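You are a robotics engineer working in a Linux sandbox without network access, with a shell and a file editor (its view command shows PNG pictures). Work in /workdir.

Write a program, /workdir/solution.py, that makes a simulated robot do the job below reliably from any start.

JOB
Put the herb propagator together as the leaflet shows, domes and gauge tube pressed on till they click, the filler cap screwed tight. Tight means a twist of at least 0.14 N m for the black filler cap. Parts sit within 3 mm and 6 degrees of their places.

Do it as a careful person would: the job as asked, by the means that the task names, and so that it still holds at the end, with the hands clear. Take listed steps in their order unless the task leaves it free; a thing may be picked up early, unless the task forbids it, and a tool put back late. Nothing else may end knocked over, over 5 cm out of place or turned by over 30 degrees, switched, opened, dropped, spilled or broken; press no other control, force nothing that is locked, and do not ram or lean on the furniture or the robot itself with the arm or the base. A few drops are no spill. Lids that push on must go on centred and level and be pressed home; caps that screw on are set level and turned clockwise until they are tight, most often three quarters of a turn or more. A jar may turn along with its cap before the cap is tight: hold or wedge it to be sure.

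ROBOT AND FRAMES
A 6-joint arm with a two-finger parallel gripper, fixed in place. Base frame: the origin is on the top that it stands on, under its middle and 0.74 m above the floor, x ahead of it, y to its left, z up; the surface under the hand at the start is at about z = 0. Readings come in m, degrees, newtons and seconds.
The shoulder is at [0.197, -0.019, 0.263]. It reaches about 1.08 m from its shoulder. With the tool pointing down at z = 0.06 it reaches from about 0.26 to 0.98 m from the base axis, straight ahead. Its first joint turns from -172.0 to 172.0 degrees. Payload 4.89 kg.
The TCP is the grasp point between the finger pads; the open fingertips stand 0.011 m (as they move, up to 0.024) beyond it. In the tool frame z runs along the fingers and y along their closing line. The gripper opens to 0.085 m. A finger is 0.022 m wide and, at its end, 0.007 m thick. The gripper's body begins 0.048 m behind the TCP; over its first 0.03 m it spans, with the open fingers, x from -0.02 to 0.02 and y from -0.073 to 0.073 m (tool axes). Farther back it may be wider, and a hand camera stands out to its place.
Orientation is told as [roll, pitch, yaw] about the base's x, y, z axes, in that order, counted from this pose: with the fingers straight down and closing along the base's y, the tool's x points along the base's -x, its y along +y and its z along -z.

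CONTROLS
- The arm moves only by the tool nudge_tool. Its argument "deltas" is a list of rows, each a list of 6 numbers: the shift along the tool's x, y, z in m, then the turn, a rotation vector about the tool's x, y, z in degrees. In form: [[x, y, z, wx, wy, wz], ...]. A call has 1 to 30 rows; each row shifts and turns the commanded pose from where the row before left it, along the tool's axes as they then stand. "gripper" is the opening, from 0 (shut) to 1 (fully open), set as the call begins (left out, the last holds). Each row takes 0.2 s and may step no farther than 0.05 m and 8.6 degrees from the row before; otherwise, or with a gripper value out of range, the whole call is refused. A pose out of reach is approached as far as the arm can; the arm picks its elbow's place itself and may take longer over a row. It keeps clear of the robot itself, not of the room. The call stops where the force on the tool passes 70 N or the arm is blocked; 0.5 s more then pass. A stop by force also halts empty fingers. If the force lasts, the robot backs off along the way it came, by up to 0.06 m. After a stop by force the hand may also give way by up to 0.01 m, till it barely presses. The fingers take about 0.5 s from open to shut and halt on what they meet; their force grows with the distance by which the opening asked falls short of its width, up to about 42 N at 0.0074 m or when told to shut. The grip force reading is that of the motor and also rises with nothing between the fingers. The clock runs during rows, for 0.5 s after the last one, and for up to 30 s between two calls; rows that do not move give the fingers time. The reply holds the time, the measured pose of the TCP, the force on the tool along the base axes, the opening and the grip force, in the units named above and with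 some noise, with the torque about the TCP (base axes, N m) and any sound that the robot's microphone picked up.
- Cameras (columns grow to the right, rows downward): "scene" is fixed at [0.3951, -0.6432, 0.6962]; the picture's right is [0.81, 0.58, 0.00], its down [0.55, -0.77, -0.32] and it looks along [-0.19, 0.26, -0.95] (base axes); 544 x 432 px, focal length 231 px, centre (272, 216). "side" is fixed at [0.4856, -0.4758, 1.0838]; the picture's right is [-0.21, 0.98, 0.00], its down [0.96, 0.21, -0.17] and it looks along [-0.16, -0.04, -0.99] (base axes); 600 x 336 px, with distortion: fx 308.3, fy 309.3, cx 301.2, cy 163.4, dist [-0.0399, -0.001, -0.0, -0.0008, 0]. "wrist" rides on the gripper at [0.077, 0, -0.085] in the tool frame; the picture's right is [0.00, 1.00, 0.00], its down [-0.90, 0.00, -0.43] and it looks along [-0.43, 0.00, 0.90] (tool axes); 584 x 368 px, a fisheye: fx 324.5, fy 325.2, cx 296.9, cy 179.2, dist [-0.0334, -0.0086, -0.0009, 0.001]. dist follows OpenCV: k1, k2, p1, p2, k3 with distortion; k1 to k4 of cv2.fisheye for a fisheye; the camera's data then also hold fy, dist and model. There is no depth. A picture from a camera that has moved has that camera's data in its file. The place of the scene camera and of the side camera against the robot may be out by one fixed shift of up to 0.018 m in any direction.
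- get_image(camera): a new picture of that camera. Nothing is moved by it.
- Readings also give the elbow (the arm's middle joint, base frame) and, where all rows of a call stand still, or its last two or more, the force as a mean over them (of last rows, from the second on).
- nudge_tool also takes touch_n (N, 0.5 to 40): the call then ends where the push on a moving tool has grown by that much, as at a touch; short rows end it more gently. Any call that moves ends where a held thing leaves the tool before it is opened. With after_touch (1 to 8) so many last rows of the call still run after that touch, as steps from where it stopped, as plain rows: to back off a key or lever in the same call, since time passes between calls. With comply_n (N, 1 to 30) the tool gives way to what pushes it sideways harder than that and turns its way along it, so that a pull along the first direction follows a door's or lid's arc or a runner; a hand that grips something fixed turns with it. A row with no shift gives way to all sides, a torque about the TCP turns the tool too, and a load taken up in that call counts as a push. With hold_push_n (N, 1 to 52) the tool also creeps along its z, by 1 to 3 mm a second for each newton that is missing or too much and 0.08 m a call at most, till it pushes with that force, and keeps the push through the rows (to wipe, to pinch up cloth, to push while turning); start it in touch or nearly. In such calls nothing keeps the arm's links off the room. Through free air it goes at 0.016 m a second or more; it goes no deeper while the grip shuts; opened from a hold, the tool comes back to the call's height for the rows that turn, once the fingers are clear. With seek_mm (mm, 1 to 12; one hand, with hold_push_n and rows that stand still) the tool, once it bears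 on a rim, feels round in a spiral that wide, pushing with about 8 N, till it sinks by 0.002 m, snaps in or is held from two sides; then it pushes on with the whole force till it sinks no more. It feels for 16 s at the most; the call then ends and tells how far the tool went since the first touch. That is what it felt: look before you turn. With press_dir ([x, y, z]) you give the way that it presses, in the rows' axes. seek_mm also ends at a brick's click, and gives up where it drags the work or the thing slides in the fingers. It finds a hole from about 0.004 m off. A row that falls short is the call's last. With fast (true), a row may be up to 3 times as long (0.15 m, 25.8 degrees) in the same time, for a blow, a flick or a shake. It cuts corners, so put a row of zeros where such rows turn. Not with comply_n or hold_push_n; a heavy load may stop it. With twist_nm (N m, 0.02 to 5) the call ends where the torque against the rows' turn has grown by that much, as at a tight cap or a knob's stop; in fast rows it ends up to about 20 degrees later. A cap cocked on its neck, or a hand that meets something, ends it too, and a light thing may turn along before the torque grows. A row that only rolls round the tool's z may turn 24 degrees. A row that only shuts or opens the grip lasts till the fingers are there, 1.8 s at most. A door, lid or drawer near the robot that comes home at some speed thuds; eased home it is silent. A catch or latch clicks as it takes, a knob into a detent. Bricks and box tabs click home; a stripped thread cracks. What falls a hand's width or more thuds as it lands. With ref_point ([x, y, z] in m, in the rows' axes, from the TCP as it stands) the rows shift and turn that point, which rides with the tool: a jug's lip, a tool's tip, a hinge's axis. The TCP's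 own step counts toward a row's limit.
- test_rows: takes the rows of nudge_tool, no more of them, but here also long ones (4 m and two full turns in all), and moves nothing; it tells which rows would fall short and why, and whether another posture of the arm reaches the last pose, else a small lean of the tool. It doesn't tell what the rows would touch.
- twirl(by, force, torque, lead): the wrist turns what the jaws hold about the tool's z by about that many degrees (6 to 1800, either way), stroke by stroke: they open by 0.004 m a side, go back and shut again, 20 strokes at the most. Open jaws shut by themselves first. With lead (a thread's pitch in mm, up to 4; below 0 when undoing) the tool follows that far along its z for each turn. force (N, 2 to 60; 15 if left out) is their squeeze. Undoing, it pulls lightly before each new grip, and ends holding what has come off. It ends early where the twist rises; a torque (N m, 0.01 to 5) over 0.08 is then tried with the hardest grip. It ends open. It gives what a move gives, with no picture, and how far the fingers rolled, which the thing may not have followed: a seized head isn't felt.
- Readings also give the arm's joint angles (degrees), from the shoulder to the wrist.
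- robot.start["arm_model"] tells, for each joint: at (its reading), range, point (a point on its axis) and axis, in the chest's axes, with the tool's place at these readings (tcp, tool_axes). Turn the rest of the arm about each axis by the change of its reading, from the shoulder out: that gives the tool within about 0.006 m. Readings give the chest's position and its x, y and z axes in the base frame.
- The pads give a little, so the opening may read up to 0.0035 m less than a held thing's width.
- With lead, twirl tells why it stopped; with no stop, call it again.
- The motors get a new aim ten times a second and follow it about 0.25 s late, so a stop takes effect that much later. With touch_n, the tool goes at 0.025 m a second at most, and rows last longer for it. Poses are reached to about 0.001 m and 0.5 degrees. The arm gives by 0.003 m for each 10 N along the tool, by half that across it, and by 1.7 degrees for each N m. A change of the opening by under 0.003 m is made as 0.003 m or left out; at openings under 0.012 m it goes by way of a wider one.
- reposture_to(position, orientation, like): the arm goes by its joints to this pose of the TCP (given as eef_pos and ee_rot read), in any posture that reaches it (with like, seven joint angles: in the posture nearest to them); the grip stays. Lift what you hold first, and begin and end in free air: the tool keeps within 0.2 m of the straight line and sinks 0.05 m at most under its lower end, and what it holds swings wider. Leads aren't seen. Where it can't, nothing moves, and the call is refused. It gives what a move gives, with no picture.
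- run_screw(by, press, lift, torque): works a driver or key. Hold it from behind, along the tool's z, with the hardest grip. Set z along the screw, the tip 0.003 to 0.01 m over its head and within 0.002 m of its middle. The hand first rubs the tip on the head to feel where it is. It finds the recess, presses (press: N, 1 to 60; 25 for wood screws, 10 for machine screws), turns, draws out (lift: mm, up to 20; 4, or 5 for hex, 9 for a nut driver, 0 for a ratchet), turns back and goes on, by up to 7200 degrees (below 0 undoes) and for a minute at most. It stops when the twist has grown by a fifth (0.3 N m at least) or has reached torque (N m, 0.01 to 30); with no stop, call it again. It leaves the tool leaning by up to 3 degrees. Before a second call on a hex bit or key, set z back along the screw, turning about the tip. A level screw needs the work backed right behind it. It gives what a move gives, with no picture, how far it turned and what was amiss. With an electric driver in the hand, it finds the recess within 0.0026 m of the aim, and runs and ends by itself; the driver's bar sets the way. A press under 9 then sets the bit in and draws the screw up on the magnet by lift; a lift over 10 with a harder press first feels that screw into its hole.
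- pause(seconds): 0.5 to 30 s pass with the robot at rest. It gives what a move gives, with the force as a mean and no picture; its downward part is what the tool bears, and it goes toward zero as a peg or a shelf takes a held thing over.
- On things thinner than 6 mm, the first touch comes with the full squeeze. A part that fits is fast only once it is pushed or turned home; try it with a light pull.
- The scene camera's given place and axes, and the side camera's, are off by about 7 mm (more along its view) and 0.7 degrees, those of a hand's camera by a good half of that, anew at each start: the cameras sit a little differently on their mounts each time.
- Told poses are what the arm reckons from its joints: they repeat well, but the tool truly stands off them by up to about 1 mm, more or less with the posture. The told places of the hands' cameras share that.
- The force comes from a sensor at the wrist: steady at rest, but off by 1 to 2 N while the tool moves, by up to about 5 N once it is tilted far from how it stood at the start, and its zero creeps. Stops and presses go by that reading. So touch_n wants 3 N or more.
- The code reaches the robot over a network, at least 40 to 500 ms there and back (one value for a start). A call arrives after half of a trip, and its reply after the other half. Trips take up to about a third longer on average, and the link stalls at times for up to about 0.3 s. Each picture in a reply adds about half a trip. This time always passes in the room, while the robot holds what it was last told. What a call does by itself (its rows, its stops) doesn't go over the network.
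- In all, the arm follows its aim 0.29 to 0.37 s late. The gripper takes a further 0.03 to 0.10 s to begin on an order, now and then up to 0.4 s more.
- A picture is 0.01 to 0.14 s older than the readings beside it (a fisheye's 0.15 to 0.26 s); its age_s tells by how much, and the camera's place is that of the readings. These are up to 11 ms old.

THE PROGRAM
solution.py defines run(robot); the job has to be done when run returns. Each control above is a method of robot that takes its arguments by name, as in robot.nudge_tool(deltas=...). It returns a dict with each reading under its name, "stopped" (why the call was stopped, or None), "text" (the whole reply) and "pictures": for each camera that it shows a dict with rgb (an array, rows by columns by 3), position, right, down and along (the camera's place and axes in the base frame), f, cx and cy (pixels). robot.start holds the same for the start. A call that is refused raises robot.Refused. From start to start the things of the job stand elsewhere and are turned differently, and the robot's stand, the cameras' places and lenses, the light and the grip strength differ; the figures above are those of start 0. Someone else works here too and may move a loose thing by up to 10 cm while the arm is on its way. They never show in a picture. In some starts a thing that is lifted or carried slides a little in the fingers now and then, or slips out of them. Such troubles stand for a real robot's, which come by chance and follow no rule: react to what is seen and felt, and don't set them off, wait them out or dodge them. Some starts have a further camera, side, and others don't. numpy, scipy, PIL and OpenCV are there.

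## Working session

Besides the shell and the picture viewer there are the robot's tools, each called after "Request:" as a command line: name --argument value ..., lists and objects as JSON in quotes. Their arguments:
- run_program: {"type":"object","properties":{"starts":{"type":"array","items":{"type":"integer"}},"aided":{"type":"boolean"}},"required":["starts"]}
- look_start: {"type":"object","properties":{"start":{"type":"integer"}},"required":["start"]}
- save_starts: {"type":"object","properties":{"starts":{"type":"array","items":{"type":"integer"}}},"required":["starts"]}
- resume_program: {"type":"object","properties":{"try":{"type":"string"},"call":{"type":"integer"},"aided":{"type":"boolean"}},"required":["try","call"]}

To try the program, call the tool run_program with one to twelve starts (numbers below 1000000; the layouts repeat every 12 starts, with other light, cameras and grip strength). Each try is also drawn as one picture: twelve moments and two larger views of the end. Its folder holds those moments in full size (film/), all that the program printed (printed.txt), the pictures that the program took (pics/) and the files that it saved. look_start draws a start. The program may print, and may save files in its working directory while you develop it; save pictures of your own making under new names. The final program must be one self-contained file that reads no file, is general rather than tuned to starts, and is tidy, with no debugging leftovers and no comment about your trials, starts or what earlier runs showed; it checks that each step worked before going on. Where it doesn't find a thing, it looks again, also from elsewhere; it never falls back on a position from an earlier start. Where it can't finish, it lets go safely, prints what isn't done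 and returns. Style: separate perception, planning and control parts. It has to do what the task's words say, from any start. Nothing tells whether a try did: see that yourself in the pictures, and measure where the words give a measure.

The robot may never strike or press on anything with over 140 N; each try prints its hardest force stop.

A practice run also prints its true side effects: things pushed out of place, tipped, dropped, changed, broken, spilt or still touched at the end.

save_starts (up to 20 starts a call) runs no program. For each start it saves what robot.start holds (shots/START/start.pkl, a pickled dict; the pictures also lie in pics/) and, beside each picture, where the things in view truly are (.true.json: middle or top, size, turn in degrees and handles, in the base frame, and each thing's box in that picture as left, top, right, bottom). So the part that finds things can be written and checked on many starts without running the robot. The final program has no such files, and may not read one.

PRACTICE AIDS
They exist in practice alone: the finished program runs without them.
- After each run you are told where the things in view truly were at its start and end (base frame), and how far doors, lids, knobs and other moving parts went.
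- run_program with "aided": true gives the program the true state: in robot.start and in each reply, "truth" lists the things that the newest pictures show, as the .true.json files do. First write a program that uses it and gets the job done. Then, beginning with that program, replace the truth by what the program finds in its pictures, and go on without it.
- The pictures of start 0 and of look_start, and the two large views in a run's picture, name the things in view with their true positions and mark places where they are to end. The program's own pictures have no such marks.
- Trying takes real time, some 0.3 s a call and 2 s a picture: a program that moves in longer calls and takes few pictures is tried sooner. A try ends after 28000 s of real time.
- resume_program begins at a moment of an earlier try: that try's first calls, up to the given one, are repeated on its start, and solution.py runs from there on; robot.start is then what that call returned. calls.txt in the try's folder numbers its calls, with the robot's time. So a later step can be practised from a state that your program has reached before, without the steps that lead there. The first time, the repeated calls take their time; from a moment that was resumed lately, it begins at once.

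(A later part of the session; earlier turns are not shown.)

View /tmp/floatview.png

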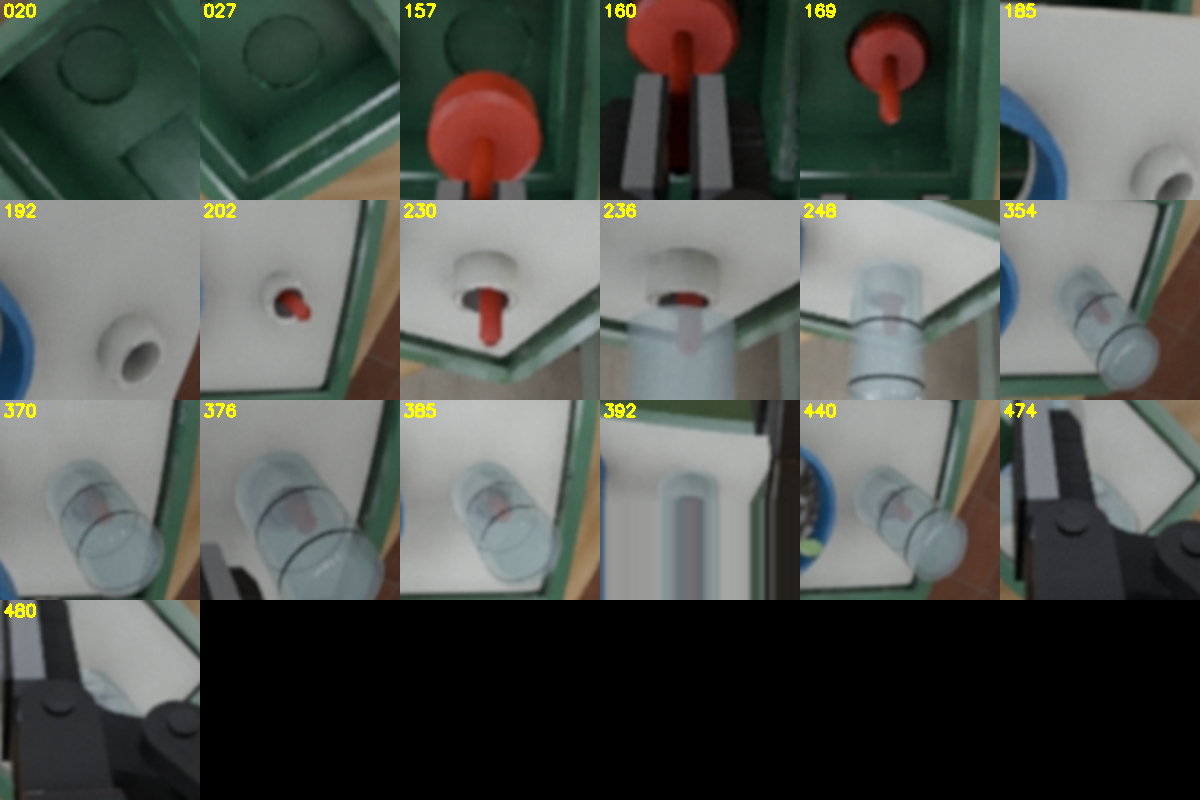

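Request:
run_program --starts '[191,192,193,194,195,196,197,198,199,200,201,202]'

```text
start 191: the program ran to its end; ended at 693 s after 373 calls; force stops 0; side effects: none; picture: runs/064_start191/film.png
truly, at the start (base frame, m): green herb trough middle [0.324, -0.514, 0.035], turned 91.0 degrees; felt wick bar middle [0.046, -0.821, 0.009], turned 180.0 degrees; red float middle [0.413, -0.26, 0.034], turned 14.0 degrees; cream pot deck middle [0.194, -0.532, 0.01], turned 97.0 degrees; orange basil pot middle [0.507, -0.641, 0.033], turned 24.0 degrees; yellow thyme pot middle [0.416, -0.827, 0.033], turned -127.0 degrees; blue mint pot middle [0.243, -0.759, 0.033], turned -128.0 degrees; clear dome middle [0.344, -0.223, 0.031], turned -3.0 degrees; clear dome middle [0.239, -0.294, 0.031], turned -88.0 degrees; clear dome middle [0.337, -0.133, 0.031], turned 143.0 degrees; clear gauge tube middle [0.178, -0.161, 0.013], turned 62.0 degrees; black filler cap middle [0.164, -0.282, 0.008], turned 48.0 degrees
truly, at the end (base frame, m): green herb trough middle [0.324, -0.514, 0.035], turned 91.0 degrees; felt wick bar middle [0.324, -0.515, 0.015], turned -89.0 degrees; red float middle [0.321, -0.378, 0.04], turned -15.0 degrees; cream pot deck middle [0.324, -0.485, 0.056], turned 91.0 degrees; orange basil pot middle [0.326, -0.585, 0.058], turned 9.0 degrees; yellow thyme pot middle [0.325, -0.514, 0.058], turned -126.0 degrees; blue mint pot middle [0.323, -0.443, 0.058], turned -111.0 degrees; clear dome middle [0.326, -0.585, 0.103], turned -17.0 degrees; clear dome middle [0.325, -0.514, 0.103], turned -87.0 degrees; clear dome middle [0.323, -0.443, 0.103], turned 114.0 degrees; clear gauge tube middle [0.322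, -0.378, 0.076], turned 79.0 degrees; black filler cap middle [0.327, -0.654, 0.065], turned -99.0 degrees; herb propagator leaflet middle [-0.061, -0.471, 0.133], turned 92.0 degrees
The propagator is put together.

start 192: the program ran to its end; ended at 735 s after 389 calls; force stops 0; side effects: none; picture: runs/064_start192/film.png
truly, at the start (base frame, m): green herb trough middle [0.264, -0.516, 0.035], turned 87.0 degrees; felt wick bar middle [0.228, -0.814, 0.009], turned 167.0 degrees; red float middle [0.123, -0.383, 0.034], turned 24.0 degrees; cream pot deck middle [0.116, -0.559, 0.01], turned 90.0 degrees; orange basil pot middle [0.008, -0.771, 0.033], turned 15.0 degrees; yellow thyme pot middle [0.285, -0.979, 0.033], turned 28.0 degrees; blue mint pot middle [0.461, -0.504, 0.033], turned -136.0 degrees; clear dome middle [0.194, -0.145, 0.031], turned 65.0 degrees; clear dome middle [0.454, -0.356, 0.031], turned -132.0 degrees; clear dome middle [0.261, -0.253, 0.031], turned -21.0 degrees; clear gauge tube middle [0.156, -0.321, 0.013], turned 154.0 degrees; black filler cap middle [0.319, -0.159, 0.008], turned 34.0 degrees
truly, at the end (base frame, m): green herb trough middle [0.264, -0.516, 0.035], turned 87.0 degrees; felt wick bar middle [0.263, -0.515, 0.015], turned 87.0 degrees; red float middle [0.27, -0.38, 0.04], turned 37.0 degrees; cream pot deck middle [0.265, -0.488, 0.056], turned 87.0 degrees; orange basil pot middle [0.261, -0.589, 0.058], turned -48.0 degrees; yellow thyme pot middle [0.264, -0.517, 0.058], turned 26.0 degrees; blue mint pot middle [0.267, -0.445, 0.058], turned -154.0 degrees; clear dome middle [0.267, -0.445, 0.103], turned 33.0 degrees; clear dome middle [0.261, -0.589, 0.103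], turned -149.0 degrees; clear dome middle [0.264, -0.517, 0.103], turned -24.0 degrees; clear gauge tube middle [0.27, -0.382, 0.076], turned 123.0 degrees; black filler cap middle [0.256, -0.656, 0.065], turned -160.0 degrees; herb propagator leaflet middle [-0.066, -0.505, 0.133], turned 92.0 degrees
gauge tube: it is not seen where it was
The propagator is put together.

start 193: the program ran to its end; ended at 788 s after 420 calls; force stops 0; side effects: none; picture: runs/064_start193/film.png
truly, at the start (base frame, m): green herb trough middle [0.569, -0.219, 0.035], turned 179.0 degrees; felt wick bar middle [0.874, -0.412, 0.009], turned -84.0 degrees; red float middle [0.247, -0.036, 0.034], turned 143.0 degrees; cream pot deck middle [0.594, -0.361, 0.01], turned -9.0 degrees; orange basil pot middle [0.736, 0.019, 0.033], turned 166.0 degrees; yellow thyme pot middle [0.583, -0.036, 0.033], turned 55.0 degrees; blue mint pot middle [0.808, -0.243, 0.033], turned -23.0 degrees; clear dome middle [0.303, -0.215, 0.031], turned 91.0 degrees; clear dome middle [0.204, -0.202, 0.031], turned -34.0 degrees; clear dome middle [0.176, -0.371, 0.031], turned 80.0 degrees; clear gauge tube middle [0.342, -0.333, 0.013], turned -75.0 degrees; black filler cap middle [0.328, -0.137, 0.008], turned -74.0 degrees; herb propagator leaflet middle [0.52, -0.564, 0.133], turned -180.0 degrees
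truly, at the end (base frame, m): green herb trough middle [0.569, -0.218, 0.035], turned 179.0 degrees; felt wick bar middle [0.568, -0.218, 0.015], turned 0.0 degrees; red float middle [0.435, -0.217, 0.04], turned -157.0 degrees; cream pot deck middle [0.54, -0.218, 0.056], turned 180.0 degrees; orange basil pot middle [0.64, -0.218, 0.058], turned 150.0 degrees; yellow thyme pot middle [0.569, -0.218, 0.058], turned 43.0 degrees; blue mint pot middle [0.497, -0.217, 0.058], turned -38.0 degrees; clear dome middle [0.64, -0.218, 0.103], turned 120.0 degrees; clear dome middle [0.569, -0.218, 0.103], turned -20.0 degrees; clear dome middle [0.497, -0.217, 0.103], turned 124.0 degrees; clear gauge tube middle [0.434, -0.217, 0.076], turned 12.0 degrees; black filler cap middle [0.709, -0.219, 0.065], turned 138.0 degrees; herb propagator leaflet middle [0.52, -0.564, 0.133], turned -180.0 degrees
gauge tube: it is not seen where it was
The propagator is put together.

start 194: the program ran to its end; ended at 662 s after 370 calls; force stops 0; side effects: none; picture: runs/064_start194/film.png
truly, at the start (base frame, m): green herb trough middle [0.145, 0.555, 0.035], turned 88.0 degrees; felt wick bar middle [-0.041, 0.275, 0.009], turned 102.0 degrees; red float middle [0.093, 0.773, 0.034], turned 158.0 degrees; cream pot deck middle [0.006, 0.531, 0.01], turned 80.0 degrees; orange basil pot middle [0.183, 0.298, 0.033], turned 104.0 degrees; yellow thyme pot middle [0.247, 0.161, 0.033], turned -100.0 degrees; blue mint pot middle [0.314, 0.408, 0.033], turned 93.0 degrees; clear dome middle [0.012, 0.804, 0.031], turned 168.0 degrees; clear dome middle [0.248, 0.696, 0.031], turned 177.0 degrees; clear dome middle [0.3, 0.601, 0.031], turned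 100.0 degrees; clear gauge tube middle [0.092, 0.945, 0.013], turned -1.0 degrees; black filler cap middle [0.277, 0.777, 0.008], turned -114.0 degrees
truly, at the end (base frame, m): green herb trough middle [0.144, 0.555, 0.035], turned 88.0 degrees; felt wick bar middle [0.144, 0.554, 0.015], turned 88.0 degrees; red float middle [0.148, 0.689, 0.04], turned 170.0 degrees; cream pot deck middle [0.145, 0.584, 0.056], turned 88.0 degrees; orange basil pot middle [0.141, 0.484, 0.058], turned 117.0 degrees; yellow thyme pot middle [0.145, 0.556, 0.058], turned -73.0 degrees; blue mint pot middle [0.147, 0.628, 0.058], turned 121.0 degrees; clear dome middle [0.147, 0.628, 0.103], turned 151.0 degrees; clear dome middle [0.145, 0.556, 0.103], turned -170.0 degrees; clear dome middle [0.141, 0.484, 0.103], turned 98.0 degrees; clear gauge tube middle [0.149, 0.69, 0.076], turned 13.0 degrees; black filler cap middle [0.14, 0.415, 0.065], turned 66.0 degrees; herb propagator leaflet middle [-0.211, 0.619, 0.133], turned 91.0 degrees
The propagator is put together.

start 195: the program ran to its end; ended at 775 s after 398 calls; force stops 0; side effects: none; picture: runs/064_start195/film.png
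truly, at the start (base frame, m): green herb trough middle [0.395, -0.462, 0.035], turned 172.0 degrees; felt wick bar middle [0.276, -0.853, 0.009], turned -163.0 degrees; red float middle [0.342, -0.167, 0.034], turned -95.0 degrees; cream pot deck middle [0.133, -0.387, 0.01], turned -83.0 degrees; orange basil pot middle [0.154, -0.707, 0.033], turned -4.0 degrees; yellow thyme pot middle [0.376, -0.715, 0.033], turned -101.0 degrees; blue mint pot middle [0.311, -0.604, 0.033], turned 123.0 degrees; clear dome middle [0.3, -0.073, 0.031], turned 144.0 degrees; clear dome middle [0.482, -0.321, 0.031], turned -126.0 degrees; clear dome middle [0.382, -0.306, 0.031], turned 120.0 degrees; clear gauge tube middle [0.283, -0.183, 0.013], turned -6.0 degrees; black filler cap middle [0.244, -0.323, 0.008], turned 35.0 degrees; herb propagator leaflet middle [-0.064, -0.47, 0.133], turned 90.0 degrees
truly, at the end (base frame, m): green herb trough middle [0.395, -0.461, 0.035], turned 172.0 degrees; felt wick bar middle [0.394, -0.461, 0.015], turned -8.0 degrees; red float middle [0.261, -0.442, 0.04], turned -132.0 degrees; cream pot deck middle [0.366, -0.458, 0.056], turned 173.0 degrees; orange basil pot middle [0.467, -0.472, 0.058], turned 18.0 degrees; yellow thyme pot middle [0.394, -0.462, 0.058], turned -94.0 degrees; blue mint pot middle [0.324, -0.453, 0.058], turned 130.0 degrees; clear dome middle [0.324, -0.453, 0.103], turned 91.0 degrees; clear dome middle [0.467, -0.472, 0.103], turned -149.0 degrees; clear dome middle [0.394, -0.462, 0.103], turned 112.0 degrees; clear gauge tube middle [0.261, -0.444, 0.076], turned 96.0 degrees; black filler cap middle [0.534, -0.48, 0.065], turned -122.0 degrees; herb propagator leaflet middle [-0.064, -0.47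, 0.133], turned 90.0 degrees
The propagator is put together.

start 196: the program ran to its end; ended at 866 s after 416 calls; force stops 0; side effects: none; picture: runs/064_start196/film.png
truly, at the start (base frame, m): green herb trough middle [0.551, -0.138, 0.035], turned -179.0 degrees; felt wick bar middle [0.86, -0.349, 0.009], turned 143.0 degrees; red float middle [0.282, -0.131, 0.034], turned -116.0 degrees; cream pot deck middle [0.52, -0.258, 0.01], turned 179.0 degrees; orange basil pot middle [0.787, -0.178, 0.033], turned 57.0 degrees; yellow thyme pot middle [0.934, -0.074, 0.033], turned -123.0 degrees; blue mint pot middle [0.642, 0.07, 0.033], turned -4.0 degrees; clear dome middle [0.355, 0.049, 0.031], turned -123.0 degrees; clear dome middle [0.075, -0.251, 0.031], turned 74.0 degrees; clear dome middle [0.571, -0.027, 0.031], turned -86.0 degrees; clear gauge tube middle [0.162, -0.142, 0.013], turned 97.0 degrees; black filler cap middle [0.229, -0.025, 0.008], turned 28.0 degrees; herb propagator leaflet middle [0.514, -0.438, 0.133], turned 175.0 degrees
truly, at the end (base frame, m): green herb trough middle [0.55, -0.137, 0.035], turned -179.0 degrees; felt wick bar middle [0.549, -0.137, 0.015], turned -179.0 degrees; red float middle [0.416, -0.14, 0.04], turned -70.0 degrees; cream pot deck middle [0.522, -0.138, 0.056], turned -179.0 degrees; orange basil pot middle [0.623, -0.136, 0.058], turned 58.0 degrees; yellow thyme pot middle [0.551, -0.137, 0.058], turned -130.0 degrees; blue mint pot middle [0.478, -0.138, 0.058], turned -34.0 degrees; clear dome middle [0.551, -0.137, 0.103], turned -142.0 degrees; clear dome middle [0.478, -0.138, 0.103], turned 104.0 degrees; clear dome middle [0.623, -0.136, 0.103],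 turned -100.0 degrees; clear gauge tube middle [0.416, -0.14, 0.076], turned 40.0 degrees; black filler cap middle [0.69, -0.134, 0.065], turned 172.0 degrees; herb propagator leaflet middle [0.514, -0.438, 0.133], turned 175.0 degrees
yellow pot: the arm stopped on its way (stopped in row 6: the held thing left the tool; the commanded pose is now the measured one)
The propagator is put together.

start 197: the program ran to its end; ended at 708 s after 396 calls; force stops 0; side effects: none; picture: runs/064_start197/film.png
truly, at the start (base frame, m): green herb trough middle [0.399, -0.625, 0.035], turned 148.0 degrees; felt wick bar middle [0.057, -0.869, 0.009], turned 38.0 degrees; red float middle [0.347, -0.427, 0.034], turned -82.0 degrees; cream pot deck middle [0.126, -0.522, 0.01], turned -103.0 degrees; orange basil pot middle [0.347, -0.818, 0.033], turned -28.0 degrees; yellow thyme pot middle [0.458, -0.928, 0.033], turned 46.0 degrees; blue mint pot middle [0.247, -0.878, 0.033], turned -38.0 degrees; clear dome middle [0.145, -0.288, 0.031], turned -43.0 degrees; clear dome middle [0.445, -0.415, 0.031], turned -172.0 degrees; clear dome middle [0.429, -0.326, 0.031], turned 107.0 degrees; clear gauge tube middle [0.489, -0.135, 0.013], turned 23.0 degrees; black filler cap middle [0.236, -0.404, 0.008], turned -18.0 degrees
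truly, at the end (base frame, m): green herb trough middle [0.4, -0.624, 0.035], turned 148.0 degrees; felt wick bar middle [0.399, -0.625, 0.015], turned 148.0 degrees; red float middle [0.284, -0.552, 0.04], turned -37.0 degrees; cream pot deck middle [0.376, -0.61, 0.056], turned 148.0 degrees; orange basil pot middle [0.461, -0.664, 0.058], turned -14.0 degrees; yellow thyme pot middle [0.4, -0.626, 0.058], turned 45.0 degrees; blue mint pot middle [0.34, -0.588, 0.058], turned -25.0 degrees; clear dome middle [0.4, -0.626, 0.103], turned -15.0 degrees; clear dome middle [0.34, -0.588, 0.103], turned 170.0 degrees; clear dome middle [0.461, -0.664, 0.103], turned 104.0 degrees; clear gauge tube middle [0.286, -0.554, 0.076], turned -65.0 degrees; black filler cap middle [0.519, -0.698, 0.065], turned -167.0 degrees; herb propagator leaflet middle [-0.064, -0.483, 0.133], turned 89.0 degrees
The propagator is put together.

start 198: the program ran to its end; ended at 815 s after 380 calls; force stops 0; side effects: none; picture: runs/064_start198/film.png
truly, at the start (base frame, m): green herb trough middle [0.548, -0.108, 0.035], turned -152.0 degrees; felt wick bar middle [0.778, -0.499, 0.009], turned 82.0 degrees; red float middle [0.3, -0.383, 0.034], turned -127.0 degrees; cream pot deck middle [0.572, -0.34, 0.01], turned -170.0 degrees; orange basil pot middle [0.921, -0.357, 0.033], turned 12.0 degrees; yellow thyme pot middle [0.778, -0.105, 0.033], turned 14.0 degrees; blue mint pot middle [0.897, -0.206, 0.033], turned 112.0 degrees; clear dome middle [0.284, -0.104, 0.031], turned 15.0 degrees; clear dome middle [0.24, -0.297, 0.031], turned -153.0 degrees; clear dome middle [0.142, -0.276, 0.031], turned -44.0 degrees; clear gauge tube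 middle [0.38, -0.301, 0.013], turned 74.0 degrees; black filler cap middle [0.201, -0.122, 0.008], turned -73.0 degrees; herb propagator leaflet middle [0.52, -0.563, 0.133], turned -180.0 degrees
truly, at the end (base frame, m): green herb trough middle [0.548, -0.108, 0.035], turned -152.0 degrees; felt wick bar middle [0.548, -0.107, 0.015], turned -152.0 degrees; red float middle [0.428, -0.171, 0.04], turned -114.0 degrees; cream pot deck middle [0.524, -0.121, 0.056], turned -152.0 degrees; orange basil pot middle [0.613, -0.075, 0.058], turned 16.0 degrees; yellow thyme pot middle [0.55, -0.108, 0.058], turned -3.0 degrees; blue mint pot middle [0.486, -0.142, 0.058], turned 112.0 degrees; clear dome middle [0.613, -0.075, 0.103], turned 27.0 degrees; clear dome middle [0.55, -0.108, 0.103], turned -110.0 degrees; clear dome middle [0.486, -0.142, 0.103], turned 29.0 degrees; clear gauge tube middle [0.43, -0.171, 0.076], turned 104.0 degrees; black filler cap middle [0.672, -0.042, 0.065], turned 121.0 degrees; herb propagator leaflet middle [0.52, -0.563, 0.133], turned -180.0 degrees
blue pot: it is not seen where it was
The propagator is put together.

start 199: the program ran to its end; ended at 1166 s after 504 calls; force stops 0; side effects: none; picture: runs/064_start199/film.png
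truly, at the start (base frame, m): green herb trough middle [0.259, -0.523, 0.035], turned 91.0 degrees; felt wick bar middle [0.053, -0.847, 0.009], turned -61.0 degrees; red float middle [0.2, -0.296, 0.034], turned -106.0 degrees; cream pot deck middle [0.14, -0.52, 0.01], turned 90.0 degrees; orange basil pot middle [0.368, -0.585, 0.033], turned 84.0 degrees; yellow thyme pot middle [0.168, -0.86, 0.033], turned 111.0 degrees; blue mint pot middle [0.418, -0.852, 0.033], turned -3.0 degrees; clear dome middle [0.293, -0.247, 0.031], turned -136.0 degrees; clear dome middle [0.185, -0.171, 0.031], turned 118.0 degrees; clear dome middle [0.437, -0.393, 0.031], turned -146.0 degrees; clear gauge tube middle [0.524, -0.408, 0.013], turned -104.0 degrees; black filler cap middle [0.109, -0.306, 0.008], turned 169.0 degrees; herb propagator leaflet middle [-0.048, -0.51, 0.133], turned 96.0 degrees
truly, at the end (base frame, m): green herb trough middle [0.262, -0.522, 0.035], turned 93.0 degrees; felt wick bar middle [0.261, -0.522, 0.015], turned -87.0 degrees; red float middle [0.255, -0.387, 0.04], turned -104.0 degrees; cream pot deck middle [0.261, -0.495, 0.056], turned 93.0 degrees; orange basil pot middle [0.266, -0.596, 0.058], turned 12.0 degrees; yellow thyme pot middle [0.262, -0.524, 0.058], turned 149.0 degrees; blue mint pot middle [0.258, -0.452, 0.058], turned -15.0 degrees; clear dome middle [0.262, -0.524, 0.103], turned -148.0 degrees; clear dome middle [0.258, -0.452, 0.103], turned 61.0 degrees; clear dome middle [0.266, -0.596, 0.103], turned -173.0 degrees; clear gauge tube middle [0.255, -0.388, 0.076], turned -86.0 degrees; black filler cap middle [0.268, -0.662, 0.065], turned -7.0 degrees; herb propagator leaflet middle [-0.048, -0.51,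 0.133], turned 96.0 degrees
wick bar: the trough is not seen clearly where it was
wick bar: the trough is not seen clearly where it was
yellow pot: it is not seen where it was
The propagator is put together.

start 200: the program ran to its end; ended at 897 s after 421 calls; force stops 0; side effects: none; picture: runs/064_start200/film.png
truly, at the start (base frame, m): green herb trough middle [0.215, -0.536, 0.035], turned 136.0 degrees; felt wick bar middle [0.36, -0.844, 0.009], turned 98.0 degrees; red float middle [0.198, -0.279, 0.034], turned 39.0 degrees; cream pot deck middle [0.102, -0.605, 0.01], turned 129.0 degrees; orange basil pot middle [0.415, -0.456, 0.033], turned -106.0 degrees; yellow thyme pot middle [0.415, -0.723, 0.033], turned -28.0 degrees; blue mint pot middle [0.499, -0.606, 0.033], turned 159.0 degrees; clear dome middle [-0.142, -0.274, 0.031], turned -43.0 degrees; clear dome middle [0.038, -0.346, 0.031], turned -152.0 degrees; clear dome middle [0.296, -0.39, 0.031], turned -135.0 degrees; clear gauge tube middle [-0.053, -0.461, 0.013], turned -92.0 degrees; black filler cap middle [-0.047, -0.316, 0.008], turned 166.0 degrees; herb propagator leaflet middle [-0.082, -0.678, 0.133], turned 132.0 degrees
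truly, at the end (base frame, m): green herb trough middle [0.216, -0.535, 0.035], turned 136.0 degrees; felt wick bar middle [0.216, -0.535, 0.015], turned 136.0 degrees; red float middle [0.118, -0.442, 0.04], turned 86.0 degrees; cream pot deck middle [0.195, -0.517, 0.056], turned 136.0 degrees; orange basil pot middle [0.268, -0.587, 0.058], turned -135.0 degrees; yellow thyme pot middle [0.216, -0.537, 0.058], turned -42.0 degrees; blue mint pot middle [0.164, -0.486, 0.058], turned 125.0 degrees; clear dome middle [0.164, -0.486, 0.103], turned 3.0 degrees; clear dome middle [0.216, -0.537, 0.103], turned 164.0 degrees; clear dome middle [0.268, -0.587, 0.103], turned -148.0 degrees; clear gauge tube middle [0.119, -0.443, 0.076], turned 19.0 degrees; black filler cap middle [0.317, -0.632, 0.065], turned 94.0 degrees; herb propagator leaflet middle [-0.082, -0.678, 0.133], turned 132.0 degrees
pot deck: it is not seen where it was
The propagator is put together.

start 201: the program ran to its end; ended at 681 s after 342 calls; force stops 0; side effects: none; picture: runs/064_start201/film.png
truly, at the start (base frame, m): green herb trough middle [0.285, -0.52, 0.035], turned 90.0 degrees; felt wick bar middle [0.048, -0.813, 0.009], turned -167.0 degrees; red float middle [0.173, -0.3, 0.034], turned -130.0 degrees; cream pot deck middle [0.163, -0.594, 0.01], turned 91.0 degrees; orange basil pot middle [0.425, -0.513, 0.033], turned 91.0 degrees; yellow thyme pot middle [0.44, -0.632, 0.033], turned -140.0 degrees; blue mint pot middle [0.288, -0.762, 0.033], turned -110.0 degrees; clear dome middle [0.424, -0.278, 0.031], turned 111.0 degrees; clear dome middle [0.143, -0.386, 0.031], turned -14.0 degrees; clear dome middle [0.403, -0.382, 0.031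], turned -104.0 degrees; clear gauge tube middle [0.257, -0.06, 0.013], turned 94.0 degrees; black filler cap middle [0.303, -0.227, 0.008], turned 175.0 degrees; herb propagator leaflet middle [-0.064, -0.52, 0.133], turned 90.0 degrees
truly, at the end (base frame, m): green herb trough middle [0.284, -0.52, 0.035], turned 90.0 degrees; felt wick bar middle [0.285, -0.52, 0.015], turned -90.0 degrees; red float middle [0.286, -0.384, 0.04], turned -130.0 degrees; cream pot deck middle [0.285, -0.49, 0.056], turned 90.0 degrees; orange basil pot middle [0.285, -0.592, 0.058], turned 76.0 degrees; yellow thyme pot middle [0.285, -0.519, 0.058], turned -140.0 degrees; blue mint pot middle [0.286, -0.447, 0.058], turned -95.0 degrees; clear dome middle [0.286, -0.447, 0.103], turned 95.0 degrees; clear dome middle [0.285, -0.592, 0.103], turned 16.0 degrees; clear dome middle [0.285, -0.519, 0.103], turned -119.0 degrees; clear gauge tube middle [0.285, -0.384, 0.076], turned 77.0 degrees; black filler cap middle [0.283, -0.66, 0.065], turned -21.0 degrees; herb propagator leaflet middle [-0.064, -0.52, 0.133], turned 90.0 degrees
The propagator is put together.

start 202: the program ran to its end; ended at 739 s after 370 calls; force stops 0; side effects: none; picture: runs/064_start202/film.png
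truly, at the start (base frame, m): green herb trough middle [0.385, -0.563, 0.035], turned 20.0 degrees; felt wick bar middle [0.154, -0.771, 0.009], turned 86.0 degrees; red float middle [0.242, -0.28, 0.034], turned -169.0 degrees; cream pot deck middle [0.143, -0.459, 0.01], turned 89.0 degrees; orange basil pot middle [0.282, -0.732, 0.033], turned 152.0 degrees; yellow thyme pot middle [0.32, -0.873, 0.033], turned 3.0 degrees; blue mint pot middle [0.41, -0.753, 0.033], turned -2.0 degrees; clear dome middle [0.199, -0.123, 0.031], turned -135.0 degrees; clear dome middle [0.437, -0.398, 0.031], turned -164.0 degrees; clear dome middle [0.413, -0.083, 0.031], turned 77.0 degrees; clear gauge tube middle [0.362, -0.288, 0.013], turned 179.0 degrees; black filler cap middle [0.288, -0.374, 0.008], turned -149.0 degrees; herb propagator leaflet middle [-0.025, -0.464, 0.133], turned 89.0 degrees
truly, at the end (base frame, m): green herb trough middle [0.385, -0.562, 0.035], turned 20.0 degrees; felt wick bar middle [0.386, -0.562, 0.015], turned 20.0 degrees; red float middle [0.513, -0.516, 0.04], turned -165.0 degrees; cream pot deck middle [0.412, -0.553, 0.056], turned 20.0 degrees; orange basil pot middle [0.318, -0.588, 0.058], turned 157.0 degrees; yellow thyme pot middle [0.386, -0.563, 0.058], turned 7.0 degrees; blue mint pot middle [0.454, -0.538, 0.058], turned 3.0 degrees; clear dome middle [0.454, -0.538, 0.103], turned -115.0 degrees; clear dome middle [0.318, -0.588, 0.103], turned 171.0 degrees; clear dome middle [0.386, -0.563, 0.103], turned 36.0 degrees; clear gauge tube middle [0.512, -0.517, 0.076], turned 108.0 degrees; black filler cap middle [0.253, -0.609, 0.065], turned 23.0 degrees
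The propagator is put together.
```

```bash
cd /workdir; sed -n 1,110p runs/064_start199/calls.txt | cut -c1-170; ls runs/064_start199/pics | grep png | head -50 | tr '\n' ' '
```

```text
1 6.7 s nudge_tool
2 7.3 s test_rows
3 10.2 s nudge_tool
4 10.7 s get_image
5 11.7 s test_rows
6 15.7 s nudge_tool
7 16.3 s get_image
8 17.1 s test_rows
9 21.0 s nudge_tool
10 21.6 s get_image
11 22.6 s test_rows
12 26.6 s nudge_tool
13 27.2 s get_image
14 31.7 s test_rows
15 34.6 s nudge_tool
16 35.4 s get_image
17 36.2 s test_rows
18 40.1 s nudge_tool
19 40.7 s get_image
20 41.5 s test_rows
21 45.6 s nudge_tool
22 46.1 s get_image
23 47.1 s test_rows
24 51.0 s nudge_tool
25 51.5 s get_image
26 71.8 s test_rows
27 77.8 s nudge_tool
28 78.3 s get_image
29 81.4 s test_rows
30 84.5 s nudge_tool
31 87.9 s nudge_tool
32 88.4 s get_image
33 91.7 s nudge_tool
34 92.2 s get_image
35 94.4 s nudge_tool
36 96.4 s nudge_tool
37 96.9 s get_image
38 97.9 s test_rows
39 102.8 s nudge_tool
40 110.5 s nudge_tool
41 112.4 s nudge_tool
42 114.6 s nudge_tool
43 115.2 s test_rows
44 117.7 s nudge_tool
45 118.3 s get_image
46 120.4 s test_rows
47 122.2 s nudge_tool
48 122.7 s get_image
49 123.5 s test_rows
50 127.5 s nudge_tool
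51 128.2 s get_image
52 129.1 s test_rows
53 133.8 s nudge_tool
54 134.4 s get_image
55 150.9 s test_rows
56 158.1 s nudge_tool
57 159.8 s nudge_tool
58 163.2 s nudge_tool
59 163.7 s get_image
60 167.0 s nudge_tool
61 167.6 s get_image
62 169.8 s nudge_tool
63 171.7 s nudge_tool
64 172.2 s get_image
65 173.2 s test_rows
66 178.3 s nudge_tool
67 178.9 s get_image
68 180.0 s test_rows
69 185.3 s nudge_tool
70 185.9 s get_image
71 186.7 s test_rows
72 190.6 s nudge_tool
73 191.1 s get_image
74 191.9 s test_rows
75 195.8 s nudge_tool
76 196.4 s get_image
77 197.2 s test_rows
78 201.1 s nudge_tool
79 201.7 s get_image
80 207.1 s nudge_tool
81 207.8 s test_rows
82 213.5 s nudge_tool
83 214.1 s get_image
84 215.1 s test_rows
85 220.5 s nudge_tool
86 221.1 s get_image
87 222.0 s test_rows
88 225.9 s nudge_tool
89 226.4 s get_image
90 227.3 s test_rows
91 231.3 s nudge_tool
92 231.8 s get_image
93 232.5 s test_rows
94 236.6 s nudge_tool
95 237.1 s get_image
96 242.3 s nudge_tool
97 243.0 s test_rows
98 247.1 s nudge_tool
99 254.2 s nudge_tool
100 255.9 s nudge_tool
101 258.0 s nudge_tool
102 259.9 s nudge_tool
103 260.4 s test_rows
104 262.2 s nudge_tool
105 262.8 s get_image
106 264.8 s test_rows
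107 266.5 s nudge_tool
108 267.0 s get_image
109 268.0 s test_rows
110 271.9 s nudge_tool
000_scene.png 000_side.png 000_wrist.png 005_wrist.png 009_wrist.png 013_wrist.png 017_wrist.png 021_wrist.png 025_wrist.png 029_wrist.png 033_wrist.png 038_wrist.png 043_wrist.png 046_wrist.png 049_wrist.png 061_wrist.png 064_wrist.png 068_wrist.png 071_wrist.png 079_wrist.png 081_wrist.png 085_wrist.png 088_wrist.png 092_wrist.png 096_wrist.png 099_wrist.png 103_wrist.png 108_wrist.png 111_wrist.png 115_wrist.png 118_wrist.png 121_wrist.png 133_wrist.png 136_wrist.png 140_wrist.png 143_wrist.png 148_wrist.png 150_wrist.png 154_wrist.png 157_wrist.png 160_wrist.png 216_wrist.png 219_wrist.png 223_wrist.png 225_wrist.png 229_wrist.png 232_wrist.png 238_wrist.png 247_wrist.png 250_wrist.png 
```

View /workdir/runs/064_start199/film.png

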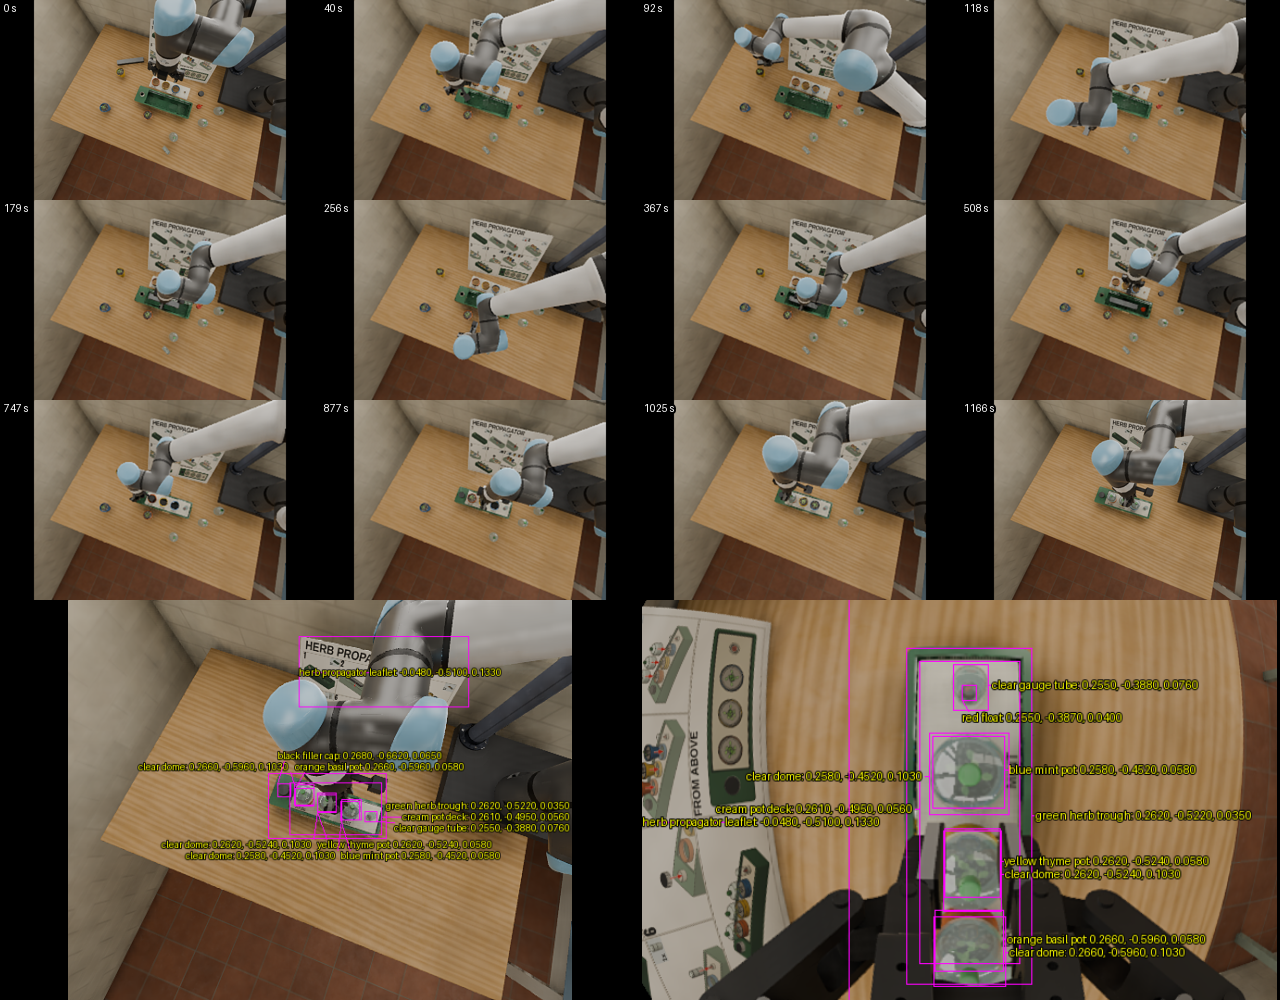

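```bash
cd /workdir; python3 - <<'EOF'
import cv2, numpy as np, glob
names=['033','088','108','092','154','157','160','216','219']
t=[]
for n in names:
    im=cv2.imread(f'runs/064_start199/pics/{n}_wrist.png'); im=cv2.resize(im,None,fx=.75,fy=.75,interpolation=cv2.INTER_AREA)
    cv2.putText(im,n,(4,18),0,.6,(0,255,255),2); t.append(im)
cv2.imwrite('/tmp/m199.png',np.vstack([np.hstack(t[i:i+3]) for i in (0,3,6)]))
EOF
sed -n 110,200p runs/064_start199/calls.txt | tr '\n' ';' | sed 's/nudge_tool/n/g; s/get_image/IMG/g; s/test_rows/t/g'; cat dev/mkresume.py; cat dev/debug.py | head -80
```

```text
110 271.9 s n;111 272.4 s IMG;112 273.3 s t;113 277.3 s n;114 278.1 s IMG;115 294.0 s t;116 300.4 s n;117 303.7 s n;118 304.3 s IMG;119 307.6 s n;120 308.2 s IMG;121 310.7 s n;122 312.6 s n;123 313.2 s IMG;124 314.1 s t;125 319.4 s n;126 319.9 s IMG;127 322.0 s n;128 326.0 s n;129 326.5 s IMG;130 328.6 s n;131 330.4 s n;132 332.1 s n;133 333.9 s n;134 338.4 s n;135 340.2 s n;136 341.9 s n;137 343.9 s n;138 345.7 s n;139 347.4 s n;140 351.1 s n;141 352.9 s n;142 354.7 s n;143 356.4 s n;144 358.3 s n;145 360.2 s n;146 363.3 s n;147 365.0 s n;148 366.8 s n;149 368.7 s n;150 370.5 s n;151 372.3 s n;152 375.8 s n;153 377.5 s n;154 379.3 s n;155 381.0 s n;156 382.8 s n;157 384.7 s n;158 388.5 s n;159 390.3 s n;160 392.0 s n;161 393.7 s n;162 395.5 s n;163 398.3 s n;164 400.1 s n;165 401.8 s n;166 403.5 s n;167 405.3 s n;168 407.1 s n;169 410.9 s n;170 412.6 s n;171 414.4 s n;172 416.1 s n;173 417.8 s n;174 419.6 s n;175 422.3 s n;176 433.7 s n;177 435.7 s n;178 437.6 s n;179 438.2 s IMG;180 439.1 s t;181 441.9 s n;182 442.4 s IMG;183 443.9 s t;184 445.7 s n;185 449.0 s n;186 449.6 s IMG;187 452.9 s n;188 453.4 s IMG;189 455.7 s n;190 457.7 s n;191 458.2 s IMG;192 459.3 s t;193 462.6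 s n;194 463.2 s IMG;195 465.3 s n;196 467.2 s n;197 469.0 s n;198 470.7 s n;199 474.7 s n;200 475.3 s IMG;# mkresume.py run look  -> dev/state.py : embeds the logged state; defines restore(robot)->Job
import sys,pickle,base64,zlib
d=pickle.load(open(f'/workdir/runs/{sys.argv[1]}/v{int(sys.argv[2]):03d}.pkl','rb')); d={k:d[k] for k in('things','mount','load','width','tint')}
open('/workdir/dev/state.py','w').write(f'''
import base64
STATE=pickle.loads(base64.b64decode({base64.b64encode(pickle.dumps(d))!r}))
def restore(robot):
    job=Job(robot); job.scene.mount=STATE['mount']; job.scene.tint=STATE['tint']; T={{t.name:t for t in job.scene.things}}
    for n,s,p,a in STATE['things']:
        if n not in T: T[n]=Thing(n,SHAPES[s]); job.scene.things.append(T[n])
        T[n].pose=p
        if a: job.scene.assembly[T[n]]={{s.part.name:s.base for s in job.steps}}.get(n)
    if STATE['load']: job.load=Load(T[STATE['load'][0]],STATE['load'][1],STATE['width']); DBG['grasped']=job.load.in_tool
    job.T=T; job.S={{s.part.name:s for s in job.steps}}
    return job
''')


# ---- debugging
import pickle, time, traceback
np.set_printoptions(precision=2, suppress=True, linewidth=200)
def fmt(p):
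    return 'None' if p is None else '(%.1f %.1f %.1f | h%.1f lean%.1f)' % (*(p[:3, 3] * 1000), heading(p[:3, 0]), min(lean(p), 180 - lean(p)))
def dd(a, b): return difference(a, b) * [1e3, 1e3, 1e3, 1, 1, 1]
LOG = open('log.txt', 'w'); DBG = {'n': 0, 'truth': [], 'calls': 0}; T0 = time.time()
def log(*a): print(*a, file=LOG, flush=True)
_print = print
def print(*a, **k):
    _print(*a, **k)
    if 'file' not in k: _print('!!!', *a, file=LOG, flush=True)
def wrap(owner, name):
    def deco(f):
        old = getattr(owner, name); setattr(owner, name, lambda *a, **k: f(old, *a, **k))
    return deco
KEY = {TROUGH: 'trough', DECK: 'deck', WICK: 'wick', FLOAT: 'float', TUBE: 'tube', CAP: 'cap', DOME: 'dome', POTS[ORANGE]: 'orange', POTS[YELLOW]: 'yellow', POTS[BLUE]: 'blue'}
SHAPES = {**{v: k for k, v in KEY.items()}, 'leaflet': LEAFLET, 'stand': STAND[0].shape, 'pole': STAND[1].shape, 'wall': WALL}
def err(thing):
    c = [t for t in DBG['truth'] if KEY.get(thing.shape, '?') in t['name']]
    if not c or thing.pose is None: return ''
    t = min(c, key=lambda t: np.linalg.norm(thing.middle - t['centre']))
    return 'err[%.1f %.1f %.1f] tilt%s' % (*(thing.middle - t['centre']) * 1000, t['tilt'])
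@wrap(Job, 'look')
def _(old, self):
    if self.load: self.load.thing.pose = self.arm.pose @ self.load.in_tool
    r = self.arm.robot.get_image(camera='wrist'); pic = r['pictures']['wrist']; DBG['truth'] = r.get('truth', [])
    DBG['n'] += 1; names = {v: k for k, v in SHAPES.items()}
    d = {'pic': {**pic, 'rgb': None}, 'png': cv2.imencode('.png', pic['rgb'][:, :, ::-1])[1], 'tool': self.arm.pose, 'width': self.arm.width, 'mount': self.scene.mount, 'tint': self.scene.tint, 'truth': DBG['truth'],
         'things': [(t.name, names[t.shape], t.pose, t in self.scene.assembly) for t in self.scene.things], 'load': self.load and (self.load.thing.name, self.load.in_tool)}
    pickle.dump(d, open('v%03d.pkl' % DBG['n'], 'wb'))
    log('  look', DBG['n'], fmt(self.arm.pose), 'call', DBG['calls'], 't%.0f' % self.arm.reply['t'], 'real%.0f' % (time.time() - T0)); DBG['calls'] += 1
    if self.load and DBG['truth'] and DBG['grasped'] is not None:
        th = Thing('', self.load.thing.shape, self.arm.pose @ DBG['grasped']); c = [t for t in DBG['truth'] if KEY[th.shape] in t['name']]
        if c:
            t = min(c, key=lambda t: np.linalg.norm(th.middle - t['centre']))
            log('    INHAND', self.load.thing.name, 'moved(tool)', ((t['centre'] - th.middle) @ self.arm.pose[:3, :3] * 1000).round(1), 'tilt %d vs %.0f' % (t['tilt'], lean(th.pose)), 'w%.1f' % (1000 * self.arm.width))
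    return self.scene.view(pic, self.arm.width)
@wrap(Arm, 'note')
def _(old, self, reply):
    old(self, reply); DBG['calls'] += reply is not self.robot.start
    if reply.get('stopped') or reply.get('heard'): log('    stop:', str(reply.get('stopped')).replace('stopped in ', '').replace('the force on the tool changed', 'touch')[:45], '| heard', reply.get('heard'), fmt(self.pose), reply['contact_force'], 'w%.1f' % (1000 * self.width))
@wrap(Scene, 'fit')
def _(old, self, *a):
    r = old(self, *a); DBG['fits'].append('%.2f' % r); return r
@wrap(Scene, 'settle')
def _(old, self, view, things, guesses, tool=None):
    DBG['fits'] = []; before = things[0].pose; r = old(self, view, things, guesses, tool)
    f = shift(*carry(before, things[0].shape.middle)); d = dd(f, things[0].pose @ inverse(before) @ f)
    log('    fit', things[0].name.replace(' of the', ''), len(things), '/'.join(DBG['fits']), '>%.2f' % r, ' '.join('%.1f' % x for x in (d if tool is not None or guesses is ASKEW else d[[0, 1, 5]])), err(things[0])); return r
@wrap(Scene, 'search')
def _(old, self, views, part, attitudes, reach=np.inf):
    t = time.time(); r = old(self, views, part, attitudes, reach)
    log('    search', part.name, '%.2f' % r[0], fmt(r[1]), err(Thing('', part.shape, r[1])), '%.1fs' % (time.time() - t)); return r
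@wrap(Scene, 'calibrate')
def _(old, self, *a):
    r = old(self, *a); log('  calibrate %.2f' % r, dd(np.eye(4), self.mount), fmt(a[2].pose), err(a[2]), 'tint', self.tint); return r
@wrap(Job, 'grasp')
def _(old, self, site, grip, tool):
    part = site.part; DBG['grasped'] = None; log('  grasp', part.name, GRIPS[part.shape].index(grip), fmt(tool), 'gap%.1f' % (1000 * site.gap(tool, grip.width))); old(self, site, grip, tool); log('    width %.1f' % (1000 * self.arm.width)); DBG['grasped'] = self.load.in_tool
@wrap(Job, 'lower')
def _(old, self, goal):
    old(self, goal); log('    bears at %.1f' % (1000 * self.height_over(goal)))
@wrap(Arm, 'press')
def _(old, self, force, *a, **k):
    p = self.pose; old(self, force, *a, **k); log('    press', force, k, ((self.pose - p)[:3, 3] * 1000), self.reply.get('mean force'))
@wrap(Arm, 'twirl')
def _(old, self, *a):
    r = old(self, *a); log('    twirl', r, fmt(self.pose)); return r
@wrap(Job, 'install')
def _(old, self, step):
    log('==', step.part.name, 'call', DBG['calls']); old(self, step)
@wrap(Arm, 'allows')
def _(old, self, poses):
    r = old(self, poses); DBG['calls'] += 1
    if not r: log('    NOT ALLOWED', fmt(poses[-1]))
    return r
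@wrap(Scene, 'search_askew')
```

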